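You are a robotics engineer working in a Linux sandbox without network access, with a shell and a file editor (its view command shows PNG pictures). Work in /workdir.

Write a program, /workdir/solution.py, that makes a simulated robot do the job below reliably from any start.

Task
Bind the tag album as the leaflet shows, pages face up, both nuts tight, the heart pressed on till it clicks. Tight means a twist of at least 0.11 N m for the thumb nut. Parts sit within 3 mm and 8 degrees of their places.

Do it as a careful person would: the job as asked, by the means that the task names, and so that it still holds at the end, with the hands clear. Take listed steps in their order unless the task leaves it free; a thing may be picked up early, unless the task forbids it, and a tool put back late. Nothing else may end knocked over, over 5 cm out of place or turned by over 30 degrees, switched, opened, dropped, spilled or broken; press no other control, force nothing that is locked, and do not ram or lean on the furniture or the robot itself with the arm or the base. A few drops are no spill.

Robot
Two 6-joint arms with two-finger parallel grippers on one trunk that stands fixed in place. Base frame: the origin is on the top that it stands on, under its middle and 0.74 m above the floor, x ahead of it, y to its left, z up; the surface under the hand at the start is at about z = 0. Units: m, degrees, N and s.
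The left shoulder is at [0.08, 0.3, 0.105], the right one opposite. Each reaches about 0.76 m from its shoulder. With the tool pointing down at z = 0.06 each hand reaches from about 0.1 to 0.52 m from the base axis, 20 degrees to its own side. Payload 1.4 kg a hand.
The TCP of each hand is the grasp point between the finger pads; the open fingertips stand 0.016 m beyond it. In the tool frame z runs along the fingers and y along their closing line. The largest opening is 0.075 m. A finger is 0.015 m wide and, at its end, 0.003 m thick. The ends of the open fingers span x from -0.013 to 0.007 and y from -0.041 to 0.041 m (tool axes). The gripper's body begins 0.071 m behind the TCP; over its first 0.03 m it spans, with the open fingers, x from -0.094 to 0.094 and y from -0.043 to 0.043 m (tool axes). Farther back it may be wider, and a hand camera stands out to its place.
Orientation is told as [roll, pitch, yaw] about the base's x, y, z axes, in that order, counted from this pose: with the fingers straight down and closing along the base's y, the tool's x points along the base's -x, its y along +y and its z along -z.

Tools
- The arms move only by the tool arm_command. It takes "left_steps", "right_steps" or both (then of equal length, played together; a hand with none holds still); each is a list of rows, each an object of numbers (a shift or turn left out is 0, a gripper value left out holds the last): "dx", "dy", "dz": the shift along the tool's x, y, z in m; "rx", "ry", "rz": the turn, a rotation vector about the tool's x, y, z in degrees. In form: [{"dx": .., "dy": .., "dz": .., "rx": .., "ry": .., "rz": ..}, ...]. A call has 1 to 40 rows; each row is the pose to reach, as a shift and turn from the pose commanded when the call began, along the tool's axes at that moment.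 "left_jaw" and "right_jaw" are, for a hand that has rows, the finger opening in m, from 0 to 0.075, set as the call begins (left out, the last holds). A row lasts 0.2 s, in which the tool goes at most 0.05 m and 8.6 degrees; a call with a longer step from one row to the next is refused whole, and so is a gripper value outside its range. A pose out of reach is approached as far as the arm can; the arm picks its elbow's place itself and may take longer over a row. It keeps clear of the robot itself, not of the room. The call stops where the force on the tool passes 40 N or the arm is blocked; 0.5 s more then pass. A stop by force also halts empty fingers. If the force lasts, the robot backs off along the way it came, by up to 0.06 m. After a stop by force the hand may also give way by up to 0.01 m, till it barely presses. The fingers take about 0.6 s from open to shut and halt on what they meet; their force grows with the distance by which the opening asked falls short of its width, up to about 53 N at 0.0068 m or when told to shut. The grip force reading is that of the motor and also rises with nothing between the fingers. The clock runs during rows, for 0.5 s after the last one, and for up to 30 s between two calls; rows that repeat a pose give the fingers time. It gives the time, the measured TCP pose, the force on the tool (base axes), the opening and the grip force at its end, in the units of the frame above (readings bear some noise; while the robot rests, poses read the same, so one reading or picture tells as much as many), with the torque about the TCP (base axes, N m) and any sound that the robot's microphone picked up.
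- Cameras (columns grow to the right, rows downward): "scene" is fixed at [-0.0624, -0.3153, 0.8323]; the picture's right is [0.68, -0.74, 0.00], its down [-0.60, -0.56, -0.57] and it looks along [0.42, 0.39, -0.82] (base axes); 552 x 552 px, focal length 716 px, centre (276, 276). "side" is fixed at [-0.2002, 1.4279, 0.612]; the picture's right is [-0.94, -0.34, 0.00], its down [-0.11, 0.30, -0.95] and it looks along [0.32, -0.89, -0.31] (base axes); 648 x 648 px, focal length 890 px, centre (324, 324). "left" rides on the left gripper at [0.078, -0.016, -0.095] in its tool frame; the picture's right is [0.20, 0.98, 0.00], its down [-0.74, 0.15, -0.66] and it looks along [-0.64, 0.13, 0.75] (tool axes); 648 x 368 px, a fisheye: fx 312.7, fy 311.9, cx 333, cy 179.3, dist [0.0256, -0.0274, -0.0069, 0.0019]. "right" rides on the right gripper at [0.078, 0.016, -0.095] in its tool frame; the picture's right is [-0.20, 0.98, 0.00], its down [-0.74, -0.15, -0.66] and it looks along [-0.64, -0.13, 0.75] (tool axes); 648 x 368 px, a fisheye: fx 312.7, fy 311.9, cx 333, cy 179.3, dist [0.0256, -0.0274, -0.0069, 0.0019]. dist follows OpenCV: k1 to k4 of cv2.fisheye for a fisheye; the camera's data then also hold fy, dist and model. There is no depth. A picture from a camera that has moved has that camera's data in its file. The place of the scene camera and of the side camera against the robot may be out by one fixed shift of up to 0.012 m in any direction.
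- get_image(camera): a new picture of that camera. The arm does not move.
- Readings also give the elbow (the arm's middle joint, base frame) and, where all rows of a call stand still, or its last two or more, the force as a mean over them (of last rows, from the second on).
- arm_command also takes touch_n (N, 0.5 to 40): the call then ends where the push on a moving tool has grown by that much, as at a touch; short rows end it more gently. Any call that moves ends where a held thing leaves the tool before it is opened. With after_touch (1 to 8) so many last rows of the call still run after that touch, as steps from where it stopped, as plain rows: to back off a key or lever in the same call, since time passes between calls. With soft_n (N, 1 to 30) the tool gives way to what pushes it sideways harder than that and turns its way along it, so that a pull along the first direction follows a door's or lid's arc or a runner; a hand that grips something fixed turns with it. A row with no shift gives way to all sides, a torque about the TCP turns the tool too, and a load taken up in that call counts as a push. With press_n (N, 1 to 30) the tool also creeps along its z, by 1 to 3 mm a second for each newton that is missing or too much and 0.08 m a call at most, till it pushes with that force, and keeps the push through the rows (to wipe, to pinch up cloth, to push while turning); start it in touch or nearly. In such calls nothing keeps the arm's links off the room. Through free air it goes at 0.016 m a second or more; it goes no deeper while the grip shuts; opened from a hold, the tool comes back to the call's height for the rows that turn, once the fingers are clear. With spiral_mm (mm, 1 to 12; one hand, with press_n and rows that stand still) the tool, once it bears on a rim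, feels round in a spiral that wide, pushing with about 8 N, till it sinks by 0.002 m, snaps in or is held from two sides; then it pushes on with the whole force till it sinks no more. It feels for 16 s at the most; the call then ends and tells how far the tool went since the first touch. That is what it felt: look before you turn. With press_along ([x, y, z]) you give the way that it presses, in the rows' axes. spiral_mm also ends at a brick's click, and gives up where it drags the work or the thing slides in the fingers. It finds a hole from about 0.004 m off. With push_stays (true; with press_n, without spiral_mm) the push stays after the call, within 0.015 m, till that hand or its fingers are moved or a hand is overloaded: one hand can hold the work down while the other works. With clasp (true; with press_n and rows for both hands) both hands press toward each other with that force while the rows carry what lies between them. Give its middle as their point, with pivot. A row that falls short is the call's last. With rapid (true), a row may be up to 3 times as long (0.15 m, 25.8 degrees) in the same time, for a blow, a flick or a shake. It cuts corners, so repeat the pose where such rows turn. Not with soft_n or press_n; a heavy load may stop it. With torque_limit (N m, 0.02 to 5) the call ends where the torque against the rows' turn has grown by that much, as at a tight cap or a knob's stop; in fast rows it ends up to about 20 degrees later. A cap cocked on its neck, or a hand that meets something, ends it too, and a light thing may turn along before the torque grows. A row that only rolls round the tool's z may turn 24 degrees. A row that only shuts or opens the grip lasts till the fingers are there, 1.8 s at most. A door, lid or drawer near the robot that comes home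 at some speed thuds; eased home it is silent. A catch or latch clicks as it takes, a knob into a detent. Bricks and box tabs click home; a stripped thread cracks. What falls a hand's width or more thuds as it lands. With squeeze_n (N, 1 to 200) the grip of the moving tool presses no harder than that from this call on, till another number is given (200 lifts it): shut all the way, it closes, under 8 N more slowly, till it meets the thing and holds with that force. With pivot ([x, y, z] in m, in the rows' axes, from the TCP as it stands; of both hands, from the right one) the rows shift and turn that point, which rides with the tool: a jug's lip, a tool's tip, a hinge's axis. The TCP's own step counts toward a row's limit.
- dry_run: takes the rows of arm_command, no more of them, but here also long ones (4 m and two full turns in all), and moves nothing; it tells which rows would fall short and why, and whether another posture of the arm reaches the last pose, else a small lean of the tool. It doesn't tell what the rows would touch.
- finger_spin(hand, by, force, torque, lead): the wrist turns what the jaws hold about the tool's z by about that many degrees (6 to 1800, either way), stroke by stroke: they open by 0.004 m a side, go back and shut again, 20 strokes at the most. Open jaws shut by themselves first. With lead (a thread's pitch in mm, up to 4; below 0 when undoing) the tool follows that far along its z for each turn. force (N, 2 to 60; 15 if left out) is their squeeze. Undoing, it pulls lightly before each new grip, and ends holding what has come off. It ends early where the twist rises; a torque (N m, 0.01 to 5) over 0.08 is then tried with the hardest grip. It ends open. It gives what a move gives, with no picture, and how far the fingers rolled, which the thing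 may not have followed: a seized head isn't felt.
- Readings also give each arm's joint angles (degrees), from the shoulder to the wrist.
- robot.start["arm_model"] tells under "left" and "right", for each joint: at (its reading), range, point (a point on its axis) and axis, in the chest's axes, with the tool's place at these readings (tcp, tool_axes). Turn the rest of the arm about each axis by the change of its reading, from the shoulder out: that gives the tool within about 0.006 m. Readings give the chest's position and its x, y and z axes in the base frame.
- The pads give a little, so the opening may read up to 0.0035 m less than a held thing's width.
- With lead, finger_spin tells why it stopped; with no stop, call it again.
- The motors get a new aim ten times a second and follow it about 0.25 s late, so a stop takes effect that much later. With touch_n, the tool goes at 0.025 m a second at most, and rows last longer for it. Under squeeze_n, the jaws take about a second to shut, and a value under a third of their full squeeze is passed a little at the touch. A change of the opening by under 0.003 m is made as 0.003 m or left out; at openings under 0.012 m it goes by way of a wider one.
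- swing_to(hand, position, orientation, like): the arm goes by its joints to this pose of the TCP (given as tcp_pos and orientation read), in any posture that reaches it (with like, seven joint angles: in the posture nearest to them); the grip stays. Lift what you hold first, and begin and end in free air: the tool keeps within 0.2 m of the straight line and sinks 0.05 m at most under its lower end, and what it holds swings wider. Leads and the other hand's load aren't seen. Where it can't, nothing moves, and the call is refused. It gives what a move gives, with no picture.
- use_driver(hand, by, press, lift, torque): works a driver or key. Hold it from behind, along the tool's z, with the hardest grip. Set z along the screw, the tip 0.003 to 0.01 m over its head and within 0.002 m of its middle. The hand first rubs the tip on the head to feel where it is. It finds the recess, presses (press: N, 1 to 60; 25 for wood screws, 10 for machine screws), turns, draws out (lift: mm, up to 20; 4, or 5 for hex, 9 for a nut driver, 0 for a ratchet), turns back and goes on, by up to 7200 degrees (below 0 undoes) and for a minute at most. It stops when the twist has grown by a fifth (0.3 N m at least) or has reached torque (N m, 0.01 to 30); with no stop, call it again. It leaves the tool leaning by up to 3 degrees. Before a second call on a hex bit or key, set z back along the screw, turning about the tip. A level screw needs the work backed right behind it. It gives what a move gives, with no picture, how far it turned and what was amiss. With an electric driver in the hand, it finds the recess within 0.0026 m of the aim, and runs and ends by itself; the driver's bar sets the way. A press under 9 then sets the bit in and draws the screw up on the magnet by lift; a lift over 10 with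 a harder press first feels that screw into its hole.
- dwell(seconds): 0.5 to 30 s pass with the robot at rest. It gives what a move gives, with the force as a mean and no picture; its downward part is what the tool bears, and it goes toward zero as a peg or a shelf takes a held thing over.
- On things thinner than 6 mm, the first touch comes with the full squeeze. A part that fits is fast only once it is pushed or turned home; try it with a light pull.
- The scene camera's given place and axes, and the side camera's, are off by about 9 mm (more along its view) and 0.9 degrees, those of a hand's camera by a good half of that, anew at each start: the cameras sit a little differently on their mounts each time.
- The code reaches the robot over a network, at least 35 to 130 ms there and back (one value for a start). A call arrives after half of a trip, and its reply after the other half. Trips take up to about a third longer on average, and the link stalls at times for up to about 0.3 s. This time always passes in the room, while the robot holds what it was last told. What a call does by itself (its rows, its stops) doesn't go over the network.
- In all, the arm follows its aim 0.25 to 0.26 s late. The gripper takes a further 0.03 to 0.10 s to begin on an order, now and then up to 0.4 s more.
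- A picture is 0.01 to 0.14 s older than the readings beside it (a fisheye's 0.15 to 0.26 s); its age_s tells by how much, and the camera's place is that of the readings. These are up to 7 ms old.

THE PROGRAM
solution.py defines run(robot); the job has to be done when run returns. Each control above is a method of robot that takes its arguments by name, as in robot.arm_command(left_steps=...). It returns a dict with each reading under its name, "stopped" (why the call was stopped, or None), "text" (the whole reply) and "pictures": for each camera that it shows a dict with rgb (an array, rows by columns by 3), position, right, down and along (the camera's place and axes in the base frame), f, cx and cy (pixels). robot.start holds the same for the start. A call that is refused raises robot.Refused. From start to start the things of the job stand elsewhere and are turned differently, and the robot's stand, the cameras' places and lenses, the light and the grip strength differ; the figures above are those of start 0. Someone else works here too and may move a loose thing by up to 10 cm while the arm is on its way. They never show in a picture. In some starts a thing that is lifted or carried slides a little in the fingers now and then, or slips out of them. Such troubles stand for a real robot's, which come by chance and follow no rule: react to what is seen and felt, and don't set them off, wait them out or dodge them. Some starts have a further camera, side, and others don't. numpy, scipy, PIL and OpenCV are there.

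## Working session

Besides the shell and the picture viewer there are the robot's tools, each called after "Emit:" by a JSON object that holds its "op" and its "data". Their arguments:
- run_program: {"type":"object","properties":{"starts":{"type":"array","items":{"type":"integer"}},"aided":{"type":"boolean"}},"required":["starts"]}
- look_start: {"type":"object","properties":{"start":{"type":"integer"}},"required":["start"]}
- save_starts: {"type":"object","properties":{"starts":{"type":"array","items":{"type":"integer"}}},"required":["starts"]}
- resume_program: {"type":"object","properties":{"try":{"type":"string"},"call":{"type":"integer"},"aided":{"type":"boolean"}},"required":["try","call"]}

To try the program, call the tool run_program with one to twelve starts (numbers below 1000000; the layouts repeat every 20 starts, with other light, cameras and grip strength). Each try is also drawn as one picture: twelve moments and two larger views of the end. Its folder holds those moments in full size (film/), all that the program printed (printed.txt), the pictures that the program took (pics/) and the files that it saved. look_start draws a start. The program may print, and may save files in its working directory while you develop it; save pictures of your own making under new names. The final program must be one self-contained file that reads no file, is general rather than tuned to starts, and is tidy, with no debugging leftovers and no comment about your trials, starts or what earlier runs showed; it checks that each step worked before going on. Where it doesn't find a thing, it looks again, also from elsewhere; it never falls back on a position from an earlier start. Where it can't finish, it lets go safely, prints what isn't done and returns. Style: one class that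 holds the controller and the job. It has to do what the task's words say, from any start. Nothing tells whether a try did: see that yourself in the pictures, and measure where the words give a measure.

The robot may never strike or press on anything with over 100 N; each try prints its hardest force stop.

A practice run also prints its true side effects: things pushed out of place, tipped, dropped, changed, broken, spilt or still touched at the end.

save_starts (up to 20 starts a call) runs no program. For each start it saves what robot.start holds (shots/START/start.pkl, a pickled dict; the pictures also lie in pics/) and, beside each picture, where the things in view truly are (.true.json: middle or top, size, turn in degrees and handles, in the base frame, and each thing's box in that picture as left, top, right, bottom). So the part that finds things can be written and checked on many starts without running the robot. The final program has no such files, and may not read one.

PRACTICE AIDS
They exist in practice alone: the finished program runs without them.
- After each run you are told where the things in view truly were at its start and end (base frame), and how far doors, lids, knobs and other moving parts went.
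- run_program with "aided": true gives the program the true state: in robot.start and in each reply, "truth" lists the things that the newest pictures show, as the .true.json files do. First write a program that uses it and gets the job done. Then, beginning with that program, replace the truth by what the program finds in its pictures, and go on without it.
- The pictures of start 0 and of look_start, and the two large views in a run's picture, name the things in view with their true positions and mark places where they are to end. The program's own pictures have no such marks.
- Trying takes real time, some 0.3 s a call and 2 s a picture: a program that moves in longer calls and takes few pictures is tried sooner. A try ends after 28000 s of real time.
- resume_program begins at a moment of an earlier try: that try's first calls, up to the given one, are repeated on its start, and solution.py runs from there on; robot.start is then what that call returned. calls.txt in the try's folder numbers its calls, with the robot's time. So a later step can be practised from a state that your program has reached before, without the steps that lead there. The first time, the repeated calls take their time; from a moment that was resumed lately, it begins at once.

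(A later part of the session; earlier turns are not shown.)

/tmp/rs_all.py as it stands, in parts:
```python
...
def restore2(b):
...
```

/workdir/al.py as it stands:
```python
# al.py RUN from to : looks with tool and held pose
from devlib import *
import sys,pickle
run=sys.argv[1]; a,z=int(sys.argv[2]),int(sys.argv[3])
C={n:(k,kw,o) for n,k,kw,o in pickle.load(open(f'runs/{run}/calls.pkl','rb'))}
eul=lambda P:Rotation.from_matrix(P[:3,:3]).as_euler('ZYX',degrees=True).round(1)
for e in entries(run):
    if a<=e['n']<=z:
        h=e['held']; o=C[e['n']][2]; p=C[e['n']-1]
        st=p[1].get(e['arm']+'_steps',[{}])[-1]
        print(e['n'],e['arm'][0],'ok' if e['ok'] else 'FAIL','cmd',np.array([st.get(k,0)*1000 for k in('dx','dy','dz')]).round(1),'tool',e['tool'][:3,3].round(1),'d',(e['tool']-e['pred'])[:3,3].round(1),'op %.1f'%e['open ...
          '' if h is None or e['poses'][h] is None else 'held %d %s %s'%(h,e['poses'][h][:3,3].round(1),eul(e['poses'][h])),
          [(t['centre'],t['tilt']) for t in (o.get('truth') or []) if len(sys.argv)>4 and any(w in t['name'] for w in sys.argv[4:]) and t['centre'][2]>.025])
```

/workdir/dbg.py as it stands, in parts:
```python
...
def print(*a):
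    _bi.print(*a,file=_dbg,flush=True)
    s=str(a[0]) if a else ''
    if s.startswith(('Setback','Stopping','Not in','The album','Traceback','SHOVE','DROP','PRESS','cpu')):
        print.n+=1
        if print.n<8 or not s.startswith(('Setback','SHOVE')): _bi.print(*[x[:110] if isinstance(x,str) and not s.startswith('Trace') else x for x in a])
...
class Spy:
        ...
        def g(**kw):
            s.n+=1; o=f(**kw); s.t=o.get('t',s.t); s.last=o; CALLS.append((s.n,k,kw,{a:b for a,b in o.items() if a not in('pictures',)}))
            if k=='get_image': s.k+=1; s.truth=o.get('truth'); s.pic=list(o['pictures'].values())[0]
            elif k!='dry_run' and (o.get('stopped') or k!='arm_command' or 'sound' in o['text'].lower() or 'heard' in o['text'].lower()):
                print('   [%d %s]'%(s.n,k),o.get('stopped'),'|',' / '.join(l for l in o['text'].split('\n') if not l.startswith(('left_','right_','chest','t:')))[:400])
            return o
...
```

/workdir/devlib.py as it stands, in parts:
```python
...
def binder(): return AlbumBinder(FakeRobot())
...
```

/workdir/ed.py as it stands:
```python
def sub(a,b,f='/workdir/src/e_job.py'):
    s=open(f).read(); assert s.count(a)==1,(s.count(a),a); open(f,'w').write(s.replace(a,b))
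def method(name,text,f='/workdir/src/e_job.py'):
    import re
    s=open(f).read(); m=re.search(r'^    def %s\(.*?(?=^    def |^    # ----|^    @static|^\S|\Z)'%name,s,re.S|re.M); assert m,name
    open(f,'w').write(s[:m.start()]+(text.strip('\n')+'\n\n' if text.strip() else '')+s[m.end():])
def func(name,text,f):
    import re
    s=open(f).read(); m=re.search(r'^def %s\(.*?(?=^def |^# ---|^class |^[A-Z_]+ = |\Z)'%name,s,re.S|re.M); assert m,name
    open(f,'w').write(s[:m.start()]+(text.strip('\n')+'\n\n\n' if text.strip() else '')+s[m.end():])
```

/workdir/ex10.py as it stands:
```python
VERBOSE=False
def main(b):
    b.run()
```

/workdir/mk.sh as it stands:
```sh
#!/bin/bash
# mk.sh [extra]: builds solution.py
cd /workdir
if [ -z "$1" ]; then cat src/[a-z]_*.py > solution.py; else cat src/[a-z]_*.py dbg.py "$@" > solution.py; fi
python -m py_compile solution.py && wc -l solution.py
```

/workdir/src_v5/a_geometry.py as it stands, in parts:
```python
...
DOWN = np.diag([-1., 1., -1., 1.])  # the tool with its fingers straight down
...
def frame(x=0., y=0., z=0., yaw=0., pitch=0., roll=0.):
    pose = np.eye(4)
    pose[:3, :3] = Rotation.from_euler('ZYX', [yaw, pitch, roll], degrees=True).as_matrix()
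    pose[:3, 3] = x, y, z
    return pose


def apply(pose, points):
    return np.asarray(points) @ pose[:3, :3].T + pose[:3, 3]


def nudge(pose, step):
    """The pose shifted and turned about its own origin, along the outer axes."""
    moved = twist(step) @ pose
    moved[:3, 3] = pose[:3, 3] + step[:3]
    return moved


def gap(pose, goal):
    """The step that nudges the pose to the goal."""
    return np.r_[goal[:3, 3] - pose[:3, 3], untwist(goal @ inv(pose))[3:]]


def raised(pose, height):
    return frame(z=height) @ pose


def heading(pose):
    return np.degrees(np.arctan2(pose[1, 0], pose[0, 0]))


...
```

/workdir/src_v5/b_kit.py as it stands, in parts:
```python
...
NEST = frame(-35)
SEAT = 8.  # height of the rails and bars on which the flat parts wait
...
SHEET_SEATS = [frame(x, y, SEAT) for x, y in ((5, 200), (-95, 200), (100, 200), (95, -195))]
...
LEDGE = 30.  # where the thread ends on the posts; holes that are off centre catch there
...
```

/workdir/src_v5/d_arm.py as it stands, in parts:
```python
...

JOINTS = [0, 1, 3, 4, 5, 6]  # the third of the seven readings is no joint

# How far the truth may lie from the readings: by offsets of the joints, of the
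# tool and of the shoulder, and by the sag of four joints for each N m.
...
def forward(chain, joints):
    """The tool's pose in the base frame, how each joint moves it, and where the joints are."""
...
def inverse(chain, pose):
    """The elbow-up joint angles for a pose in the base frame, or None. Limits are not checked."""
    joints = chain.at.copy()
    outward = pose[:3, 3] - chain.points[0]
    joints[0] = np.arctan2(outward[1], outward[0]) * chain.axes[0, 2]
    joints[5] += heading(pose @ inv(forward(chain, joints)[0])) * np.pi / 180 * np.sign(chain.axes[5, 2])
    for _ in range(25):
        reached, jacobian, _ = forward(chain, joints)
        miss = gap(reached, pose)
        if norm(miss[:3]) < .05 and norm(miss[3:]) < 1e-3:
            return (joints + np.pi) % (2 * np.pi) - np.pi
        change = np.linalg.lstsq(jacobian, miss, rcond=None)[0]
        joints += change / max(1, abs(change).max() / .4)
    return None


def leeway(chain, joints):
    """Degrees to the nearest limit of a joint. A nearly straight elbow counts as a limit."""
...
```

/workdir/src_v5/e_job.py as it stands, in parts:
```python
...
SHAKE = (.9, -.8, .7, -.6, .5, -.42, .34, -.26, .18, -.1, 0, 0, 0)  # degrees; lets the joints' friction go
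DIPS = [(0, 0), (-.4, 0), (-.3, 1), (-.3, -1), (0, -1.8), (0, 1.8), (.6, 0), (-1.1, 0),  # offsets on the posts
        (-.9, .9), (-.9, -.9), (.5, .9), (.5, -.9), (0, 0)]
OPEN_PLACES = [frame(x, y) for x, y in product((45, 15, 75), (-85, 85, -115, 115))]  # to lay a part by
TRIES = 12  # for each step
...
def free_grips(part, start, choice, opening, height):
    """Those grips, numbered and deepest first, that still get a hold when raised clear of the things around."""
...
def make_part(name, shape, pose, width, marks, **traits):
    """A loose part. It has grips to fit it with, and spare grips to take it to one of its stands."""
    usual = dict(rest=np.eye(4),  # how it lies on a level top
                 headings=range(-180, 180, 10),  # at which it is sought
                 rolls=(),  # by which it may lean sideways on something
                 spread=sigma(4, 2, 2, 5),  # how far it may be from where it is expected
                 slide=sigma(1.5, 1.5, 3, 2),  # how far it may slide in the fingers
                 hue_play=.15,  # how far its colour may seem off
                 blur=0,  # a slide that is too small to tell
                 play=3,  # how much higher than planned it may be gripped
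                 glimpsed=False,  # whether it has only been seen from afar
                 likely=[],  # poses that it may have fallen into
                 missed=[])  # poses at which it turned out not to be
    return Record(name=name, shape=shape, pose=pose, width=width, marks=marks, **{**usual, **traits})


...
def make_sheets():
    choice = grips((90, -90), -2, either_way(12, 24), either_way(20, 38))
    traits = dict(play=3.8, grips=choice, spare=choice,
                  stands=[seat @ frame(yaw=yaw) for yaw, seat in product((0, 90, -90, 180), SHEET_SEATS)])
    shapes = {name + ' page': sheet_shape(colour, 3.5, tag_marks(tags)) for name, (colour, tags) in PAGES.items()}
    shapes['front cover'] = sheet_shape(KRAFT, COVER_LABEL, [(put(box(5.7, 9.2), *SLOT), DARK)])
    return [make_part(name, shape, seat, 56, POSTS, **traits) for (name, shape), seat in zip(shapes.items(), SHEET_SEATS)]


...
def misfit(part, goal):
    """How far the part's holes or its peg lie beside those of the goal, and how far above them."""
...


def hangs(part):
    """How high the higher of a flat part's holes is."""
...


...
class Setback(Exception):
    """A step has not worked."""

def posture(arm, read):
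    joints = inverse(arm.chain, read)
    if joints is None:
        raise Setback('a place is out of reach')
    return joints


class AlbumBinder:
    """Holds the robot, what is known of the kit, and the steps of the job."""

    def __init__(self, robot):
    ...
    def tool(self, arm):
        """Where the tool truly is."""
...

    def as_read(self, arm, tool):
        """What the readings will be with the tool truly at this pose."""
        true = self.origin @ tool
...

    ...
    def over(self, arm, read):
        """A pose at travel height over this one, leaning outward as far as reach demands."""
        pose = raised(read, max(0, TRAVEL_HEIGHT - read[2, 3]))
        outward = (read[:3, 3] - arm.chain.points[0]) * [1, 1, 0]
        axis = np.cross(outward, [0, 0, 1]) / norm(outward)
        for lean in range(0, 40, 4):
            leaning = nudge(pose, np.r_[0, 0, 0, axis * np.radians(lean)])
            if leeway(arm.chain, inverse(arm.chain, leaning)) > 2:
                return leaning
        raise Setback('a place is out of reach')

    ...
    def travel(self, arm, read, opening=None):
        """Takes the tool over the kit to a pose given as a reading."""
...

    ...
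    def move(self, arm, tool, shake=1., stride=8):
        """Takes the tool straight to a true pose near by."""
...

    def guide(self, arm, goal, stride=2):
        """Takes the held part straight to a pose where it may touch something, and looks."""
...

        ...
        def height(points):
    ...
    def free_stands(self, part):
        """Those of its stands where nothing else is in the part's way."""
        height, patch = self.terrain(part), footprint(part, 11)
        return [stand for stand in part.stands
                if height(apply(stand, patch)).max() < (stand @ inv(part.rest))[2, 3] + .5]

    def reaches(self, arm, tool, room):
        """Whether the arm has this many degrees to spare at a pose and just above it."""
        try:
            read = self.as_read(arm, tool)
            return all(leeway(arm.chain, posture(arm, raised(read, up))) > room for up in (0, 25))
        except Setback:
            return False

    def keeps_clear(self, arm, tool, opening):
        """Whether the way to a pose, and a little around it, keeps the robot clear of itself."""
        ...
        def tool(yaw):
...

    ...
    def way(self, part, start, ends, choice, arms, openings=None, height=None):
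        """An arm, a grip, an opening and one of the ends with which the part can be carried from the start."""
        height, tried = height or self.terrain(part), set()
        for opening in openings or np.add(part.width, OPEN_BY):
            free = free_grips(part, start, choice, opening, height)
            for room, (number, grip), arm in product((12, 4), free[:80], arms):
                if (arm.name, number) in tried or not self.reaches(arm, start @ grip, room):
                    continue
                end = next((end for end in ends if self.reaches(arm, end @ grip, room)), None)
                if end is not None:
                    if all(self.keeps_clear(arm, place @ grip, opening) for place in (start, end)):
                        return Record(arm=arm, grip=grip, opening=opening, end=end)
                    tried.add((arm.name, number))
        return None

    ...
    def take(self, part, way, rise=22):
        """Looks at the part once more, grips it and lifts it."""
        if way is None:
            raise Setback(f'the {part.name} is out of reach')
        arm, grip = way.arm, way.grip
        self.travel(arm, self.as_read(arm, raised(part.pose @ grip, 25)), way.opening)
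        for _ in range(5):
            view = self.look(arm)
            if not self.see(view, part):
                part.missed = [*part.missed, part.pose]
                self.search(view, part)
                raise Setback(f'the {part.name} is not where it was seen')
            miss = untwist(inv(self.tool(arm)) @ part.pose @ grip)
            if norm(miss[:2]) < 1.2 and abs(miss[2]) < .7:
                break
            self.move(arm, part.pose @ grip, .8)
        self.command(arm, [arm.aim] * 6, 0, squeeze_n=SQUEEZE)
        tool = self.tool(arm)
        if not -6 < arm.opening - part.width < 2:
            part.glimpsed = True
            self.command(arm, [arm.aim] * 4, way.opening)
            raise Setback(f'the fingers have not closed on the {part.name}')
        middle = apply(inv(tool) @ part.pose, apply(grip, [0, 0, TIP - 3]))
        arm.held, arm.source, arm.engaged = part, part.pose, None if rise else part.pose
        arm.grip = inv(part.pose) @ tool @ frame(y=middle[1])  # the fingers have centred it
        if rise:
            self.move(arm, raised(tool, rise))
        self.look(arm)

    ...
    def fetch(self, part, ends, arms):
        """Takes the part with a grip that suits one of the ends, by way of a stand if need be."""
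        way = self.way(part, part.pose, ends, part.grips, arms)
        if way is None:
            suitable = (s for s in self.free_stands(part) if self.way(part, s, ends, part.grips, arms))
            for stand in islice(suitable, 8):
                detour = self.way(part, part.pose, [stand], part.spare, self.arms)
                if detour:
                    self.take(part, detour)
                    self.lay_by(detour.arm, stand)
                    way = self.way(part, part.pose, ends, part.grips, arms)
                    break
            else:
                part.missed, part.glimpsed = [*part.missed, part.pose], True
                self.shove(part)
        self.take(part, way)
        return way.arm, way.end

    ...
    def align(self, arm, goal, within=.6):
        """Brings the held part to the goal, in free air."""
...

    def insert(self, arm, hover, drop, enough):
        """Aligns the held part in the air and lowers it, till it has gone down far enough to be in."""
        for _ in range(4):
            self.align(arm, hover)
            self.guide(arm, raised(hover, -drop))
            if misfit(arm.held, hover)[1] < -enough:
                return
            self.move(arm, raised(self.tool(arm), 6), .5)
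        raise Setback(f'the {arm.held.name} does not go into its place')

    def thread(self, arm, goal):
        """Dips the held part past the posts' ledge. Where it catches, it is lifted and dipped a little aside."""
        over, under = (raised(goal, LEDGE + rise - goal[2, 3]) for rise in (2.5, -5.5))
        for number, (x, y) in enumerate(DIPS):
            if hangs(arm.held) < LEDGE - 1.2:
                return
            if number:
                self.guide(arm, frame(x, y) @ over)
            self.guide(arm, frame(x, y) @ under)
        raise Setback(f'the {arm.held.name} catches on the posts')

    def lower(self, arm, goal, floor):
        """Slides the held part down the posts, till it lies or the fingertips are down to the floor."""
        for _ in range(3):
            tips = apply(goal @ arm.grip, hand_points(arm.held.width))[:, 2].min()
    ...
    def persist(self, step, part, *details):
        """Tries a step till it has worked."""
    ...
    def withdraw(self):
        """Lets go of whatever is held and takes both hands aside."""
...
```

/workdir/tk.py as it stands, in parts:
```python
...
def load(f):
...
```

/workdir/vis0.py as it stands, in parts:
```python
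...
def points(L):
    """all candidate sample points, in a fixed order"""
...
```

```bash
cd /workdir; cat > e1.py <<'E'
from ed import *
D='/workdir/src/d_arm.py'
sub("""JOINTS = [0, 1, 3, 4, 5, 6]  # the third of the seven readings is no joint
""","""JOINTS = [0, 1, 3, 4, 5, 6]  # the third of the seven readings is no joint
STRAIGHT = np.radians(14)  # the elbow's reading when the arm is stretched out
""",D)
sub("""        joints += change / max(1, abs(change).max() / .4)
    return None
""","""        joints += change / max(1, abs(change).max() / .4)
        if joints[2] < STRAIGHT:
            break
    return None
""",D)
func('leeway','''
def leeway(chain, pose):
    """The degrees to a joint's limit or the mm to the arm's full stretch at a pose, whichever are fewer."""
    joints = inverse(chain, pose)
    if joints is None:
        return -180
    shoulder, elbow, wrist = forward(chain, joints)[2][1:4]
    slack = norm(elbow - shoulder) + norm(wrist - elbow) - norm(wrist - shoulder)
    return min(slack, *np.degrees(np.minimum(joints - chain.limits[:, 0], chain.limits[:, 1] - joints)))
''',D)
func('posture','''
def posture(arm, read):
    """The joint angles for a pose, or for one a little nearer the shoulder if it is just out of reach."""
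    inward = np.r_[arm.chain.points[1] - read[:3, 3], 0, 0, 0]
    for share in (0, .02, .05):
        joints = inverse(arm.chain, nudge(read, share * inward))
        if joints is not None:
            return joints
    raise Setback('a place is out of reach')
''','/workdir/src/e_job.py')
sub("if leeway(arm.chain, inverse(arm.chain, leaning)) > 2:","if leeway(arm.chain, leaning) > 2:")
method('reaches','''
    def reaches(self, arm, tool, room):
        """Whether the arm has this much leeway at a pose and just above it."""
        try:
            read = self.as_read(arm, tool)
        except Setback:
            return False
        return all(leeway(arm.chain, raised(read, up)) > room for up in (25, 0))
''')
sub("""DIPS = [(0, 0), (-.4, 0), (-.3, 1), (-.3, -1), (0, -1.8), (0, 1.8), (.6, 0), (-1.1, 0),  # offsets on the posts
        (-.9, .9), (-.9, -.9), (.5, .9), (.5, -.9), (0, 0)]
""","""DIPS = np.array([(0, 0), (-.4, 0), (-.4, .8), (-.4, -.8), (.5, 0), (-1, 0), (.3, .8), (.3, -.8),  # places to try
                 (-1, -.8), (-1, .8), (0, -1.6), (0, 1.6), (.9, 0), (0, 0)])
""")
method('insert','''
    def insert(self, arm, hover, drop, enough):
        """Aligns the held part in the air and lowers it. Where it lands on a rim, it is tried a little aside."""
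        drift = np.zeros(2)
        for offset in 1.5 * DIPS[:8]:
            aim = frame(*offset) @ hover
            self.align(arm, aim)
            self.guide(arm, frame(*-drift, -drop) @ aim)
            if misfit(arm.held, hover)[1] < -enough:
                return
            drift += gap(aim, arm.held.pose)[:2] / 2
            self.move(arm, raised(self.tool(arm), 6), .5)
        raise Setback(f'the {arm.held.name} does not go into its place')
''')
method('thread','''
    def thread(self, arm, goal):
        """Dips the held part past the posts' ledge. Where it catches, it is lifted and dipped a little aside."""
        over, under = (raised(goal, LEDGE + rise - goal[2, 3]) for rise in (2.5, -5.5))
        drift = np.zeros(2)
        for number, offset in enumerate(DIPS):
            if hangs(arm.held) < LEDGE - 1.2:
                return
            if number:
                self.guide(arm, frame(*offset - drift) @ over)
            self.guide(arm, frame(*offset - drift) @ under)
            drift += np.clip(gap(goal, arm.held.pose)[:2] - offset - drift * .3, -1.2, 1.2) / 2
        raise Setback(f'the {arm.held.name} catches on the posts')
''')
sub("""    traits = dict(play=3.8, grips=choice, spare=choice,
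                  stands=[seat @ frame(yaw=yaw) for yaw, seat in product((0, 90, -90, 180), SHEET_SEATS)])
""","""    stands = [seat @ frame(yaw=yaw) for yaw, seat in product((0, 90, -90, 180), SHEET_SEATS)]
    stands += [frame(-65, y, SEAT, yaw) for y, yaw in product((-125, -160), (90, -90))]  # across the strips' rails
    traits = dict(play=3.8, grips=choice, spare=choice, stands=stands)
""")
sub("""                 likely=[],  # poses that it may have fallen into
""","""                 used=[],  # grips with which it has been taken
                 likely=[],  # poses that it may have fallen into
""")
sub("""            free = free_grips(part, start, choice, opening, height)
            for room, (number, grip), arm in product((12, 4), free[:80], arms):
""","""            free = free_grips(part, start, choice, opening, height)[:80]
            free.sort(key=lambda entry: sum(np.allclose(entry[1], used, atol=.1) for used in part.used) // 2)
            for room, (number, grip), arm in product((12, 4), free, arms):
""")
sub("""        arm, grip = way.arm, way.grip
        self.travel(arm, self.as_read(arm, raised(part.pose @ grip, 25)), way.opening)
""","""        arm, grip, part.used = way.arm, way.grip, [*part.used, way.grip]
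        self.travel(arm, self.as_read(arm, raised(part.pose @ grip, 25)), way.opening)
""")
sub('''        """An arm, a grip, an opening and one of the ends with which the part can be carried from the start."""
''','''        """An arm, a grip, an opening and one of the ends with which the part can be carried from the start.

        A grip that has been tried twice gives way to the others.
        """
''')
E
python e1.py; grep -n "leeway" src/*.py dbg.py
cat > w4.py <<'E'
# planning check over layouts with an earlier run's arms
from devlib import *
import sys,time
eu=lambda g:Rotation.from_matrix((g@DOWN)[:3,:3]).as_euler('ZYX',degrees=True).round()
def fresh(run):
    b=binder(); S=pickle.load(open(f'runs/{run}/state.pkl','rb')); b.arms=S['arms']; b.origin=S['origin']
    b.keeps_clear=lambda *a:True
    return b
def show(w): return None if w is None else '%s %s lean %.0f y %.0f'%(w.arm.name[0],w.opening,eu(w.grip)[1],w.grip[1,3])
for run in sys.argv[1:]:
    b=fresh(run); print(run,b.origin[:2,3].round(),round(heading(b.origin)))
    for n,(s,p) in enumerate(zip(b.strips,b.sheets)):
        level=3+7*n
        for part,ends in ((s,[NEST@frame(19,0,level,y) for y in (0,180)]),(p,[NEST@frame(z=level+4)])):
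            t=time.time(); w=b.way(part,part.pose,ends,part.grips,b.arms); txt=show(w)
            if w is None:
                for st in b.free_stands(part):
                    w2=b.way(part,st,ends,part.grips,b.arms)
                    if w2:
                        d=b.way(part,part.pose,[st],part.spare,b.arms)
                        if d: txt='via %s %.0f: %s then %s'%(st[:2,3],heading(st),show(d),show(w2)); break
            print('  ',part.name,txt,'%.1fs'%(time.time()-t)); part.pose=ends[0]
E
python w4.py 041_start34 041_start31 041_start26 041_start33
```

```text
src/d_arm.py:53:def leeway(chain, pose):
src/e_job.py:266:            if leeway(arm.chain, leaning) > 2:
src/e_job.py:552:        """Whether the arm has this much leeway at a pose and just above it."""
src/e_job.py:557:        return all(leeway(arm.chain, raised(read, up)) > room for up in (25, 0))
041_start34 [361. 113.] -4
   spine strip l 32 lean 0 y 0 0.0s
   green page l 72 lean 0 y -20 0.1s
   spine strip l 32 lean 0 y 0 0.0s
   blue page l 72 lean 0 y -20 0.1s
   spine strip l 32 lean -12 y 3 0.1s
   pink page l 72 lean 0 y -20 0.1s
   spine strip l 32 lean -24 y 6 0.4s
   front cover l 72 lean -24 y 44 0.4s
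041_start31 [382. 128.] 4
   spine strip l 32 lean 0 y 0 0.0s
   green page l 72 lean 0 y -20 0.1s
   spine strip l 32 lean -12 y 3 0.1s
   blue page l 72 lean 0 y -20 0.1s
   spine strip l 32 lean -12 y 3 0.1s
   pink page l 72 lean 0 y -20 0.1s
   spine strip l 32 lean -24 y 6 0.3s
   front cover r 72 lean -24 y 32 0.8s
041_start26 [364. -34.] -2
   spine strip r 32 lean 0 y 0 0.1s
   green page l 72 lean -12 y -35 0.3s
   spine strip r 32 lean 0 y 0 0.1s
   blue page r 72 lean -24 y -6 0.2s
   spine strip r 32 lean 0 y 14 0.1s
   pink page l 72 lean -12 y -35 0.2s
   spine strip r 32 lean -12 y 3 0.1s
   front cover r 72 lean -12 y 17 0.2s
041_start33 [321.  68.] -1
   spine strip l 32 lean 0 y 0 0.0s
   green page l 72 lean 0 y -20 0.1s
   spine strip l 32 lean -12 y 3 0.2s
   blue page l 72 lean 0 y -20 0.1s
   spine strip r 32 lean -12 y 3 0.2s
   pink page l 72 lean 0 y -20 0.1s
   spine strip r 32 lean -12 y 3 0.2s
   front cover r 72 lean -12 y 17 0.2s
```

```bash
cd /workdir; python - <<'E'
from ed import *
sub("            drift += np.clip(gap(goal, arm.held.pose)[:2] - offset - drift * .3, -1.2, 1.2) / 2\n","            drift = .8 * drift + .5 * (gap(goal, arm.held.pose)[:2] - offset)\n")
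sub("            drift += gap(aim, arm.held.pose)[:2] / 2\n","            drift = .8 * drift + .5 * gap(aim, arm.held.pose)[:2]\n")
E
cat rs.py rs2.py; cat ex12.py; grep -n "== front" runs/041_start34/debug.txt; sed -n 278,286p runs/041_start34/calls.txt | cut -c1-150
```

```text
def restore(b):
    S=_pk.loads(STATE)
    b.origin=S['origin']
    for t,u in zip(b.things,S['things']): t.pose=u.pose
    for a,u in zip(b.arms,S['arms']): a.mount,a.sightings,a.errors=u.mount,u.sightings,u.errors
def tr(b,name='nut'):
    T=b.robot.truth or []
    return [(t['name'][:9],t['centre'],t['yaw'],t['tilt']) for t in T if name in t['name'] and t['centre'][2]>.025]
def restore2(b):
    restore(b); L=_pk.loads(LOOKS)
    for a in b.arms:
        a.sightings=[]; read,joints=a.read,a.joints
        for e in L:
            if e['arm']==a.name and e['ok']: a.read,a.joints=e['read'],e['joints']; b.learn(a,e['tool'])
        a.read,a.joints=read,joints
        if L[-1]['arm']==a.name and L[-1]['held'] is not None: a.held=b.things[L[-1]['held']]; a.grip=L[-1]['grip']; a.source=a.held.stands[0]
def main(b):
    global VERBOSE
    restore2(b); VERBOSE=False
    arm=[a for a in b.arms if a.held][0]; part=arm.held
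    at=lambda x,y,z: frame(-16+x,y,z,round(heading(part.pose)/180)*180) if part.width<20 else frame(-35+x,y,z)
    res={}
    for rep in range(7):
      for kind in ('plain','lag','shake','quick'):
        b.move(arm,at(0,0,33)@arm.grip,.6,2); b.look(arm); b.move(arm,at(0,0,33)@arm.grip,.6,2); b.look(arm); p0=part.pose[:3,3]-at(0,0,0)[:3,3]
        low=b.as_read(arm,at(0,0,24.5)@arm.grip); rows=paced([arm.aim,low],8 if kind=='quick' else 1.5)
        if kind=='lag':
            J=np.array([inverse(arm.chain,r) for r in (arm.aim,low)]); st=forward(arm.chain,J[0])[1]@(JOINT_LAG*np.tanh(np.degrees(J[1]-J[0])/.3))
            if rep==0: print('lag',st[:3],np.degrees(st[3:]),np.degrees(J[1]-J[0]))
            rows=[nudge(r,st) for r in rows]
        if kind=='shake':
            axis=low[:3,:3]@[1,1,0]+[0,0,1.5]; rows=[nudge(r,np.r_[0,0,0,axis*np.radians(.4*(-1)**k)]) for k,r in enumerate(paced([arm.aim,low],.8))]
        r=b.command(arm,rows+[low]*2); b.look(arm)
        H=apply(part.pose,part.marks)
        print(kind,'from',p0.round(1),'z',H[:,2].round(1),'xy',(part.pose[:2,3]-at(0,0,0)[:2,3]).round(1),'F',r[arm.name+'_force'][2],[t['centre'] for t in b.robot.truth if 'back' in t['name']]); res.setdefault(kind,[]).append(int(H[:,2].max()<29))
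    print(res)
23:== front cover call 228 t 556
278 682.9 s arm_command
279 687.1 s arm_command
280 687.2 s get_image
281 696.2 s arm_command
282 696.3 s dry_run
283 696.5 s dry_run
284 696.6 s dry_run
285 704.6 s arm_command
286 704.7 s get_image
```

```bash
cd /workdir; cat > ex14.py <<'E'
VERBOSE=False
class Forced(Dev):
    def way(self,part,start,ends,choice,arms,*a):
        if part is self.cover and start[0,3]>50 and ends[0][2,3]>20: return None
        return super().way(part,start,ends,choice,arms,*a)
Dev=Forced
def main(b):
    restore2(b)
    b.persist(b.stack,b.cover,28.)
    b.withdraw()
E
sed -n 226,229p runs/041_start34/calls.txt; ./st2.sh 041_start34 228 ex14.py
```

```text
226 551.7 s arm_command
227 555.9 s arm_command
228 556.0 s get_image
229 557.1 s dry_run
1744 solution.py
```

Emit:
{"op": "resume_program", "data": {"try": "041_start34", "call": 228}}

```text
start 34: the program ran to its end; ended at 772 s after 89 calls; force stops 0; side effects: none; picture: runs/042_start34/film.png
truly, at the start (base frame, m): spine strip middle [0.307, 0.005, 0.021], turned 0.0 degrees; album page middle [0.377, 0.32, 0.022], turned -90.0 degrees; spine strip middle [0.307, -0.041, 0.021], turned 0.0 degrees; album page middle [0.277, 0.32, 0.022], turned -90.0 degrees; spine strip middle [0.307, -0.087, 0.021], turned 0.0 degrees; album page middle [0.472, 0.32, 0.022], turned -90.0 degrees; spine strip middle [0.307, -0.133, 0.021], turned 0.0 degrees; album front cover middle [0.467, -0.075, 0.023], turned -90.0 degrees; thumb nut middle [0.39, 0.096, 0.017], turned 5.0 degrees; thumb nut middle [0.511, 0.111, 0.017], turned 96.0 degrees; heart brad middle [0.449, 0.064, 0.018], turned 70.0 degrees; folded teal t-shirt middle [0.332, -0.284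, 0.03], turned -89.0 degrees; folded teal t-shirt middle [0.338, -0.279, 0.01], turned -91.0 degrees; album kit board middle [0.372, 0.12, 0.01], turned -90.0 degrees; album back cover middle [0.337, 0.12, 0.029], turned -90.0 degrees; yellow t-shirt middle [0.364, 0.533, 0.037], its own corners (two of the hem, then the upper outer ends) [[0.378, 0.484, 0.005], [0.318, 0.502, 0.006], [0.277, 0.531, 0.005], [0.377, 0.568, 0.006]], the middle of its top edge [0.318, 0.515, 0.051], 18% lying open
truly, at the end (base frame, m): spine strip middle [0.356, 0.12, 0.015], turned -90.0 degrees; album page middle [0.337, 0.12, 0.021], turned -90.0 degrees; spine strip middle [0.356, 0.12, 0.022], turned -90.0 degrees; album page middle [0.337, 0.119, 0.027], turned -90.0 degrees; spine strip middle [0.356, 0.12, 0.029], turned -90.0 degrees; album page middle [0.337, 0.119, 0.034], turned -90.0 degrees; spine strip middle [0.356, 0.12, 0.036], turned -90.0 degrees; album front cover middle [0.337, 0.12, 0.042], turned -90.0 degrees; thumb nut middle [0.39, 0.096, 0.017], turned 5.0 degrees; thumb nut middle [0.511, 0.111, 0.017], turned 96.0 degrees; heart brad middle [0.449, 0.064, 0.018], turned 70.0 degrees; folded teal t-shirt middle [0.332, -0.284, 0.03], turned -89.0 degrees; folded teal t-shirt middle [0.338, -0.279, 0.01], turned -91.0 degrees; yellow t-shirt middle [0.364, 0.533, 0.037], its own corners (two of the hem, then the upper outer ends) [[0.378, 0.484, 0.005], [0.318, 0.502, 0.006], [0.277, 0.531, 0.005], [0.377, 0.568, 0.006]], the middle of its top edge [0.318, 0.515, 0.051], 18% lying open; t-shirt basket middle [0.352, 0.53, 0.033], turned 0.0 degrees; album back cover middle [0.337, 0.12, 0.029], turned -90.0 degrees
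SHOVE 27 front cover
Setback: the front cover is out of reach [35].
Setback: the fingers have not closed on the front cover [51].
Setback: the front cover is not where it was seen [62].
cpu 30.996291223 t 772.1
```

```bash
cd /workdir; cut -c1-200 runs/042_start34/debug.txt; python al.py 042_start34 25 90 | cut -c1-150
```

```text
== front cover call 0 t 0
SHOVE 27 front cover
  after 35
Setback: the front cover is out of reach [35].
  search 38 front cover (array([  61.26, -193.31,    5.29]), -1, 11)
TAKE 43 front cover left 65 [ 0.7 22.9 19.4] [-90. -12.   0.] ()
Setback: the fingers have not closed on the front cover [51].
  search 55 front cover (array([  70.8 , -195.58,    7.64]), -3, 14)
TAKE 60 front cover left 72 [ 0.9 41.  19.4] [-90. -12.   0.] ()
  search 62 front cover (array([  12.26, -161.63,   -0.  ]), 6, 0)
Setback: the front cover is not where it was seen [62].
  search 65 front cover (array([  12.32, -160.22,    0.  ]), 6, 0)
TAKE 68 front cover left 72 [  0.  -17.1  18.4] [-90. -12.   0.] ()
cpu 30.996291223 t 772.1
32 r ok cmd [-120.4  357.5  126. ] tool [ 129.  -199.3   54.5] d [-1.2 -3.8 -0.1] op 0.0  []
38 r ok cmd [-41.4 -82.3 -39.1] tool [  11.5 -238.6  124.3] d [-1.8 -1.3  0.7] op 75.1  []
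45 l ok cmd [ -14.6 -478.3  103.3] tool [  59.6 -170.3   48.9] d [ 0.4  0.8 -0.3] op 64.9  []
47 l ok cmd [ 5.4 -6.5 23.1] tool [  59.2 -170.1   26. ] d [0.3 0.3 0. ] op 64.9  []
49 l ok cmd [-0.2 -0.7  0.7] tool [  58.3 -170.1   24.5] d [0.2 0.  0.3] op 64.9  []
55 r ok cmd [-20.  301.8  35.3] tool [   2.2 -222.9  124.6] d [-0.  -0.2 -0.1] op 75.1  []
62 l ok cmd [ -28.3 -466.8  103.2] tool [  68.1 -156.4   53.4] d [-0.3 -1.8  0. ] op 72.4  []
65 r ok cmd [ 21.6 329.2  25.7] tool [ -32.3 -184.4  124.5] d [-0.   0.5  0.3] op 75.1  []
70 l ok cmd [  31.6 -472.7  100.2] tool [  13.9 -175.5   44. ] d [-0.2  1.5  0.2] op 72.4  []
72 l ok cmd [ 5.1 -0.8 24.9] tool [  14.8 -176.7   18.8] d [ 0.2  0.2 -0. ] op 72.4  []
75 l ok cmd [ -6.    0.8 -20.7] tool [  14.1 -176.9   39.8] d [-0.1  0.  -0.1] op 55.1 held 12 [  12.4 -159.9   21.9] [ 6.2 -0.5  0.1] []
77 l ok cmd [150.1 -39.5 -71. ] tool [-35.5 -18.4  66.7] d [ 0.3 -0.2 -0. ] op 55.1 held 12 [-35.5  -1.4  48.7] [-0.1 -0.1 -0.3] []
79 l ok cmd [ 3.2 -0.2  9.1] tool [-35.5 -17.2  57. ] d [-0.3 -0.3 -0. ] op 55.1 held 12 [-35.6  -0.1  39.1] [-0.3  0.1  0.1] []
81 l ok cmd [ 0.2  0.5 -0.4] tool [-34.5 -17.3  57.2] d [ 0.1  0.2 -0. ] op 55.1 held 12 [-34.8  -0.2  39.2] [0.4 0.1 0. ] []
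83 l ok cmd [ 1.7 -0.5  6.7] tool [-34.6 -16.7  50.6] d [ 0.3  0.4 -0.1] op 55.1 held 12 [-34.6   0.5  32.6] [-0.2  0.2 -0.6] []
85 l ok cmd [ 1.3 -0.8  8. ] tool [-34.3 -17.5  45.3] d [0.1 0.3 0.1] op 55.1 held 12 [-34.2  -0.5  27.2] [ 0.1 -0.7 -0.2] []
88 l ok cmd [ -8.7   2.6 -35.8] tool [-34.3 -17.3  79.2] d [-0.6 -0.6  0. ] op 68.0  []
```

View /workdir/runs/042_start34/film.png

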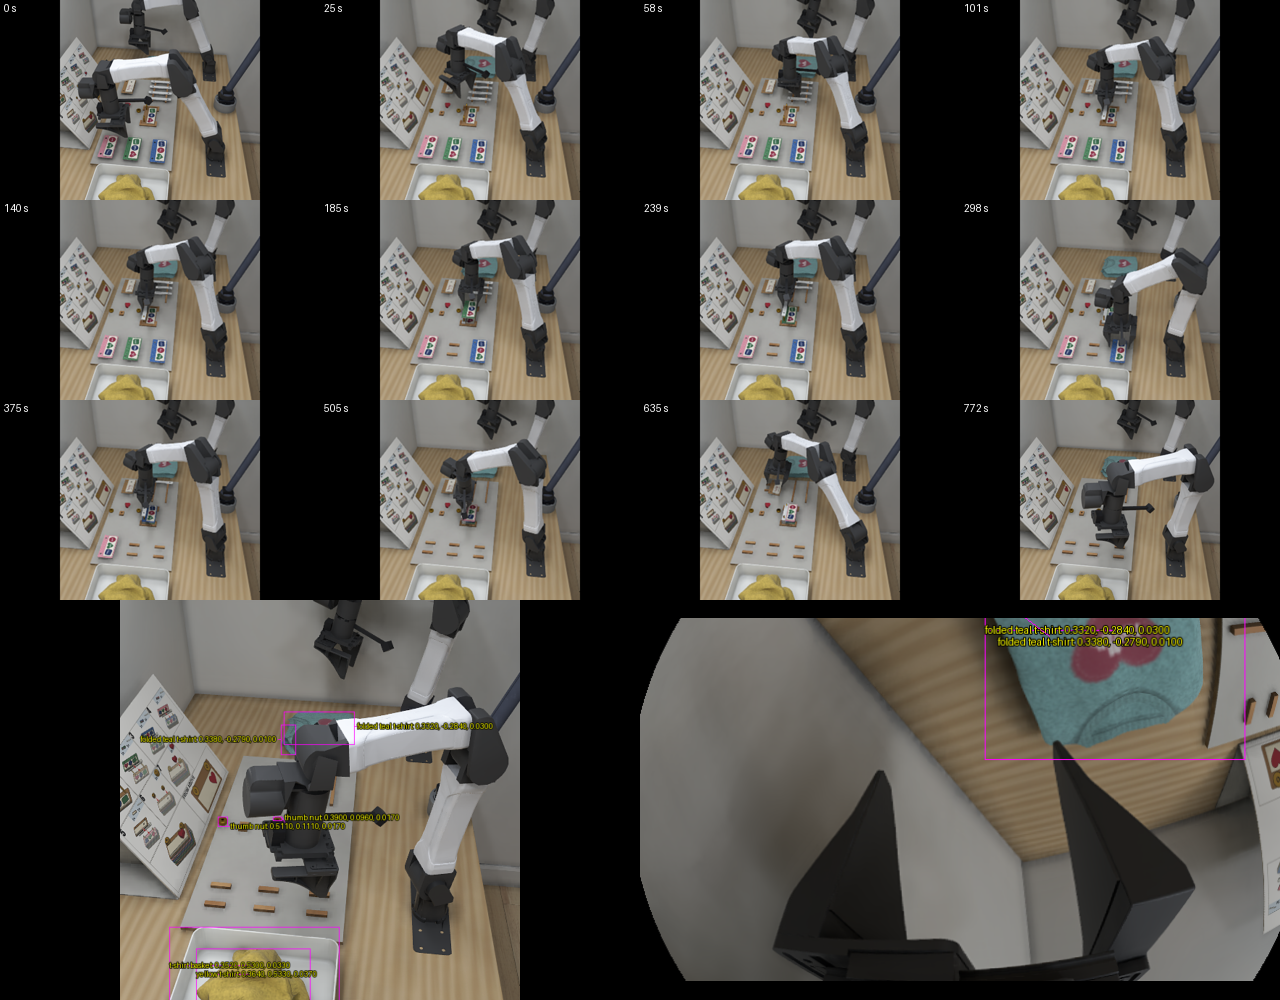

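```bash
cd /workdir; python - <<'E'
from ed import *
sub("""        return [stand for stand in part.stands
                if height(apply(stand, patch)).max() < (stand @ inv(part.rest))[2, 3] + .5]
""","""        free = [stand for stand in part.stands
                if height(apply(stand, patch)).max() < (stand @ inv(part.rest))[2, 3] + .5]
        return sorted(free, key=lambda stand: norm(gap(stand, part.pose)[:2]))
""")
sub('''"""Those of its stands where nothing else is in the part's way."""''','''"""Those of its stands where nothing else is in the part's way, the nearest first."""''')
sub("islice(suitable, 8)","islice(suitable, 20)")
E
./st2.sh 041_start34 228 ex14.py
```

```text
1745 solution.py
```

Emit:
{"op": "resume_program", "data": {"try": "041_start34", "call": 228}}

```text
start 34: the program ran to its end; ended at 691 s after 51 calls; force stops 0; side effects: none; picture: runs/043_start34/film.png
truly, at the start (base frame, m): spine strip middle [0.307, 0.005, 0.021], turned 0.0 degrees; album page middle [0.377, 0.32, 0.022], turned -90.0 degrees; spine strip middle [0.307, -0.041, 0.021], turned 0.0 degrees; album page middle [0.277, 0.32, 0.022], turned -90.0 degrees; spine strip middle [0.307, -0.087, 0.021], turned 0.0 degrees; album page middle [0.472, 0.32, 0.022], turned -90.0 degrees; spine strip middle [0.307, -0.133, 0.021], turned 0.0 degrees; album front cover middle [0.467, -0.075, 0.023], turned -90.0 degrees; thumb nut middle [0.39, 0.096, 0.017], turned 5.0 degrees; thumb nut middle [0.511, 0.111, 0.017], turned 96.0 degrees; heart brad middle [0.449, 0.064, 0.018], turned 70.0 degrees; folded teal t-shirt middle [0.332, -0.284, 0.03], turned -89.0 degrees; folded teal t-shirt middle [0.338, -0.279, 0.01], turned -91.0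 degrees; album kit board middle [0.372, 0.12, 0.01], turned -90.0 degrees; album back cover middle [0.337, 0.12, 0.029], turned -90.0 degrees; yellow t-shirt middle [0.364, 0.533, 0.037], its own corners (two of the hem, then the upper outer ends) [[0.378, 0.484, 0.005], [0.318, 0.502, 0.006], [0.277, 0.531, 0.005], [0.377, 0.568, 0.006]], the middle of its top edge [0.318, 0.515, 0.051], 18% lying open
truly, at the end (base frame, m): album page middle [0.337, 0.12, 0.021], turned -90.0 degrees; spine strip middle [0.356, 0.12, 0.022], turned -90.0 degrees; album page middle [0.337, 0.119, 0.027], turned -90.0 degrees; spine strip middle [0.356, 0.12, 0.029], turned -90.0 degrees; album page middle [0.337, 0.119, 0.034], turned -90.0 degrees; spine strip middle [0.356, 0.12, 0.036], turned -90.0 degrees; album front cover middle [0.338, 0.12, 0.042], turned -90.0 degrees; thumb nut middle [0.39, 0.096, 0.017], turned 5.0 degrees; thumb nut middle [0.511, 0.111, 0.017], turned 96.0 degrees; heart brad middle [0.449, 0.064, 0.018], turned 70.0 degrees; folded teal t-shirt middle [0.332, -0.284, 0.03], turned -89.0 degrees; folded teal t-shirt middle [0.338, -0.279, 0.01], turned -91.0 degrees; yellow t-shirt middle [0.364, 0.533, 0.037], its own corners (two of the hem, then the upper outer ends) [[0.378, 0.484, 0.005], [0.318, 0.502, 0.006], [0.277, 0.531, 0.005], [0.377, 0.568, 0.006]], the middle of its top edge [0.318, 0.515, 0.051], 18% lying open; t-shirt basket middle [0.352, 0.53, 0.033], turned 0.0 degrees; album back cover middle [0.337, 0.12, 0.029], turned -90.0 degrees; album kit board middle [0.372, 0.12, 0.01], turned -90.0 degrees
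Setback: the right arm was stopped: stopped in row 16 (right hand): the held thing left the tool; the commande
cpu 9.781472332 t 690.9
```

```bash
cd /workdir; cut -c1-200 runs/043_start34/debug.txt; python al.py 043_start34 0 90 | cut -c1-150
```

```text
== front cover call 0 t 0
TAKE 7 front cover right 72 [ 0.  0. 15.] [-90.   0.   0.] ()
LAYBY 14 front cover [ -65. -160.    8.] 89.99999999999999
   [15 arm_command] stopped in row 16 (right hand): the held thing left the tool; the commanded pose is now the measured one | right joints allow a turn about the tool's z of: [70.0, -170.0] / stopped
Setback: the right arm was stopped: stopped in row 16 (right hand): the held thing left the tool; the commanded pose is now the measured one [15].
  search 18 front cover (array([ -38.42, -159.02,    8.  ]), 72, 0)
  search 20 front cover (array([ -38.36, -159.17,    8.  ]), 72, 0)
TAKE 23 front cover left 72 [ 0. 20. 15.] [-90.   0.   0.] ()
cpu 9.781472332 t 690.9
9 r ok cmd [-85.6 349.4 125.7] tool [  93.8 -199.2   46.2] d [-1.3 -3.8 -0.5] op 72.1  []
11 r ok cmd [ 3.4  1.6 23.8] tool [  95.5 -195.    23.3] d [-0.2  0.5 -0. ] op 72.1  []
14 r ok cmd [  0.3  -0.9 -22. ] tool [  95.1 -195.    45.8] d [0.4 0.2 0.5] op 55.4 held 12 [  95.3 -194.7   31. ] [ 0.2 -1.2 -0.2] []
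18 r ok cmd [ 37.3 -30.8 -33.3] tool [ -93.9 -181.5  122.4] d [-0.8  0.1  0.8] op 75.1  []
20 r ok cmd [-8.9 -9.4 -0.2] tool [ -80.6 -181.   122.8] d [ 0.  -0.4 -0.2] op 75.1  []
25 l ok cmd [  94.5 -428.    86.2] tool [ -57.6 -153.4   48.1] d [-0.4 -0.4  0.7] op 72.4  []
27 l ok cmd [ 0.9  1.7 25.3] tool [ -56.6 -153.6   24.2] d [-0.2  0.2  0.1] op 72.4  []
29 l ok cmd [0.4 0.3 0.7] tool [ -56.8 -153.3   24.4] d [ 0.  -0.1  0.2] op 72.4  []
31 l ok cmd [0.4 0.3 0.8] tool [ -57.6 -152.4   22. ] d [-0.1 -0.  -0.4] op 72.4  []
33 l ok cmd [-0.3 -0.1 -0.7] tool [ -57.2 -151.9   21.9] d [ 0.3  0.1 -0.2] op 72.4  []
37 l ok cmd [ -1.   -1.4 -23. ] tool [ -57.7 -151.9   44.5] d [-0.4  0.6  0. ] op 55.4 held 12 [ -38.6 -158.1   29.3] [71.3 -0.9  0.1] []
39 l ok cmd [ 39.2 168.2 -28.2] tool [-35.1  18.8  65.7] d [ 0.  -0.4  0.3] op 55.4 held 12 [-35.2  -1.3  50.7] [ 0.1 -0.  -0.1] []
41 l ok cmd [ 1.3 -0.1 10.6] tool [-35.3  20.5  54.9] d [ 0.1  0.6 -0.4] op 55.4 held 12 [-35.4   0.4  39.9] [-0.1  0.  -0.1] []
43 l ok cmd [-0.5  0.2 -0.1] tool [-34.6  19.5  55.2] d [ 0.  -0.1  0.1] op 55.4 held 12 [-34.6  -0.5  40.3] [ 0.1 -0.  -0.1] []
45 l ok cmd [ 0.6 -0.3  7.6] tool [-34.5  20.2  47.5] d [-0.1 -0.1  0. ] op 55.4 held 12 [-34.7   0.   32.4] [-0.2  0.4 -0. ] []
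47 l ok cmd [ 0.6 -0.2  7.7] tool [-34.3  20.4  42.3] d [-0.2  0.1 -0. ] op 55.4 held 12 [-34.1  -0.1  27. ] [-0.1 -0.9 -0.3] []
50 l ok cmd [ -1.5   1.1 -37.2] tool [-34.9  21.   76.5] d [ 0.2  0.  -0. ] op 68.3  []
```

```bash
cd /workdir; ./mk.sh ex10.py
```

```text
1720 solution.py
```

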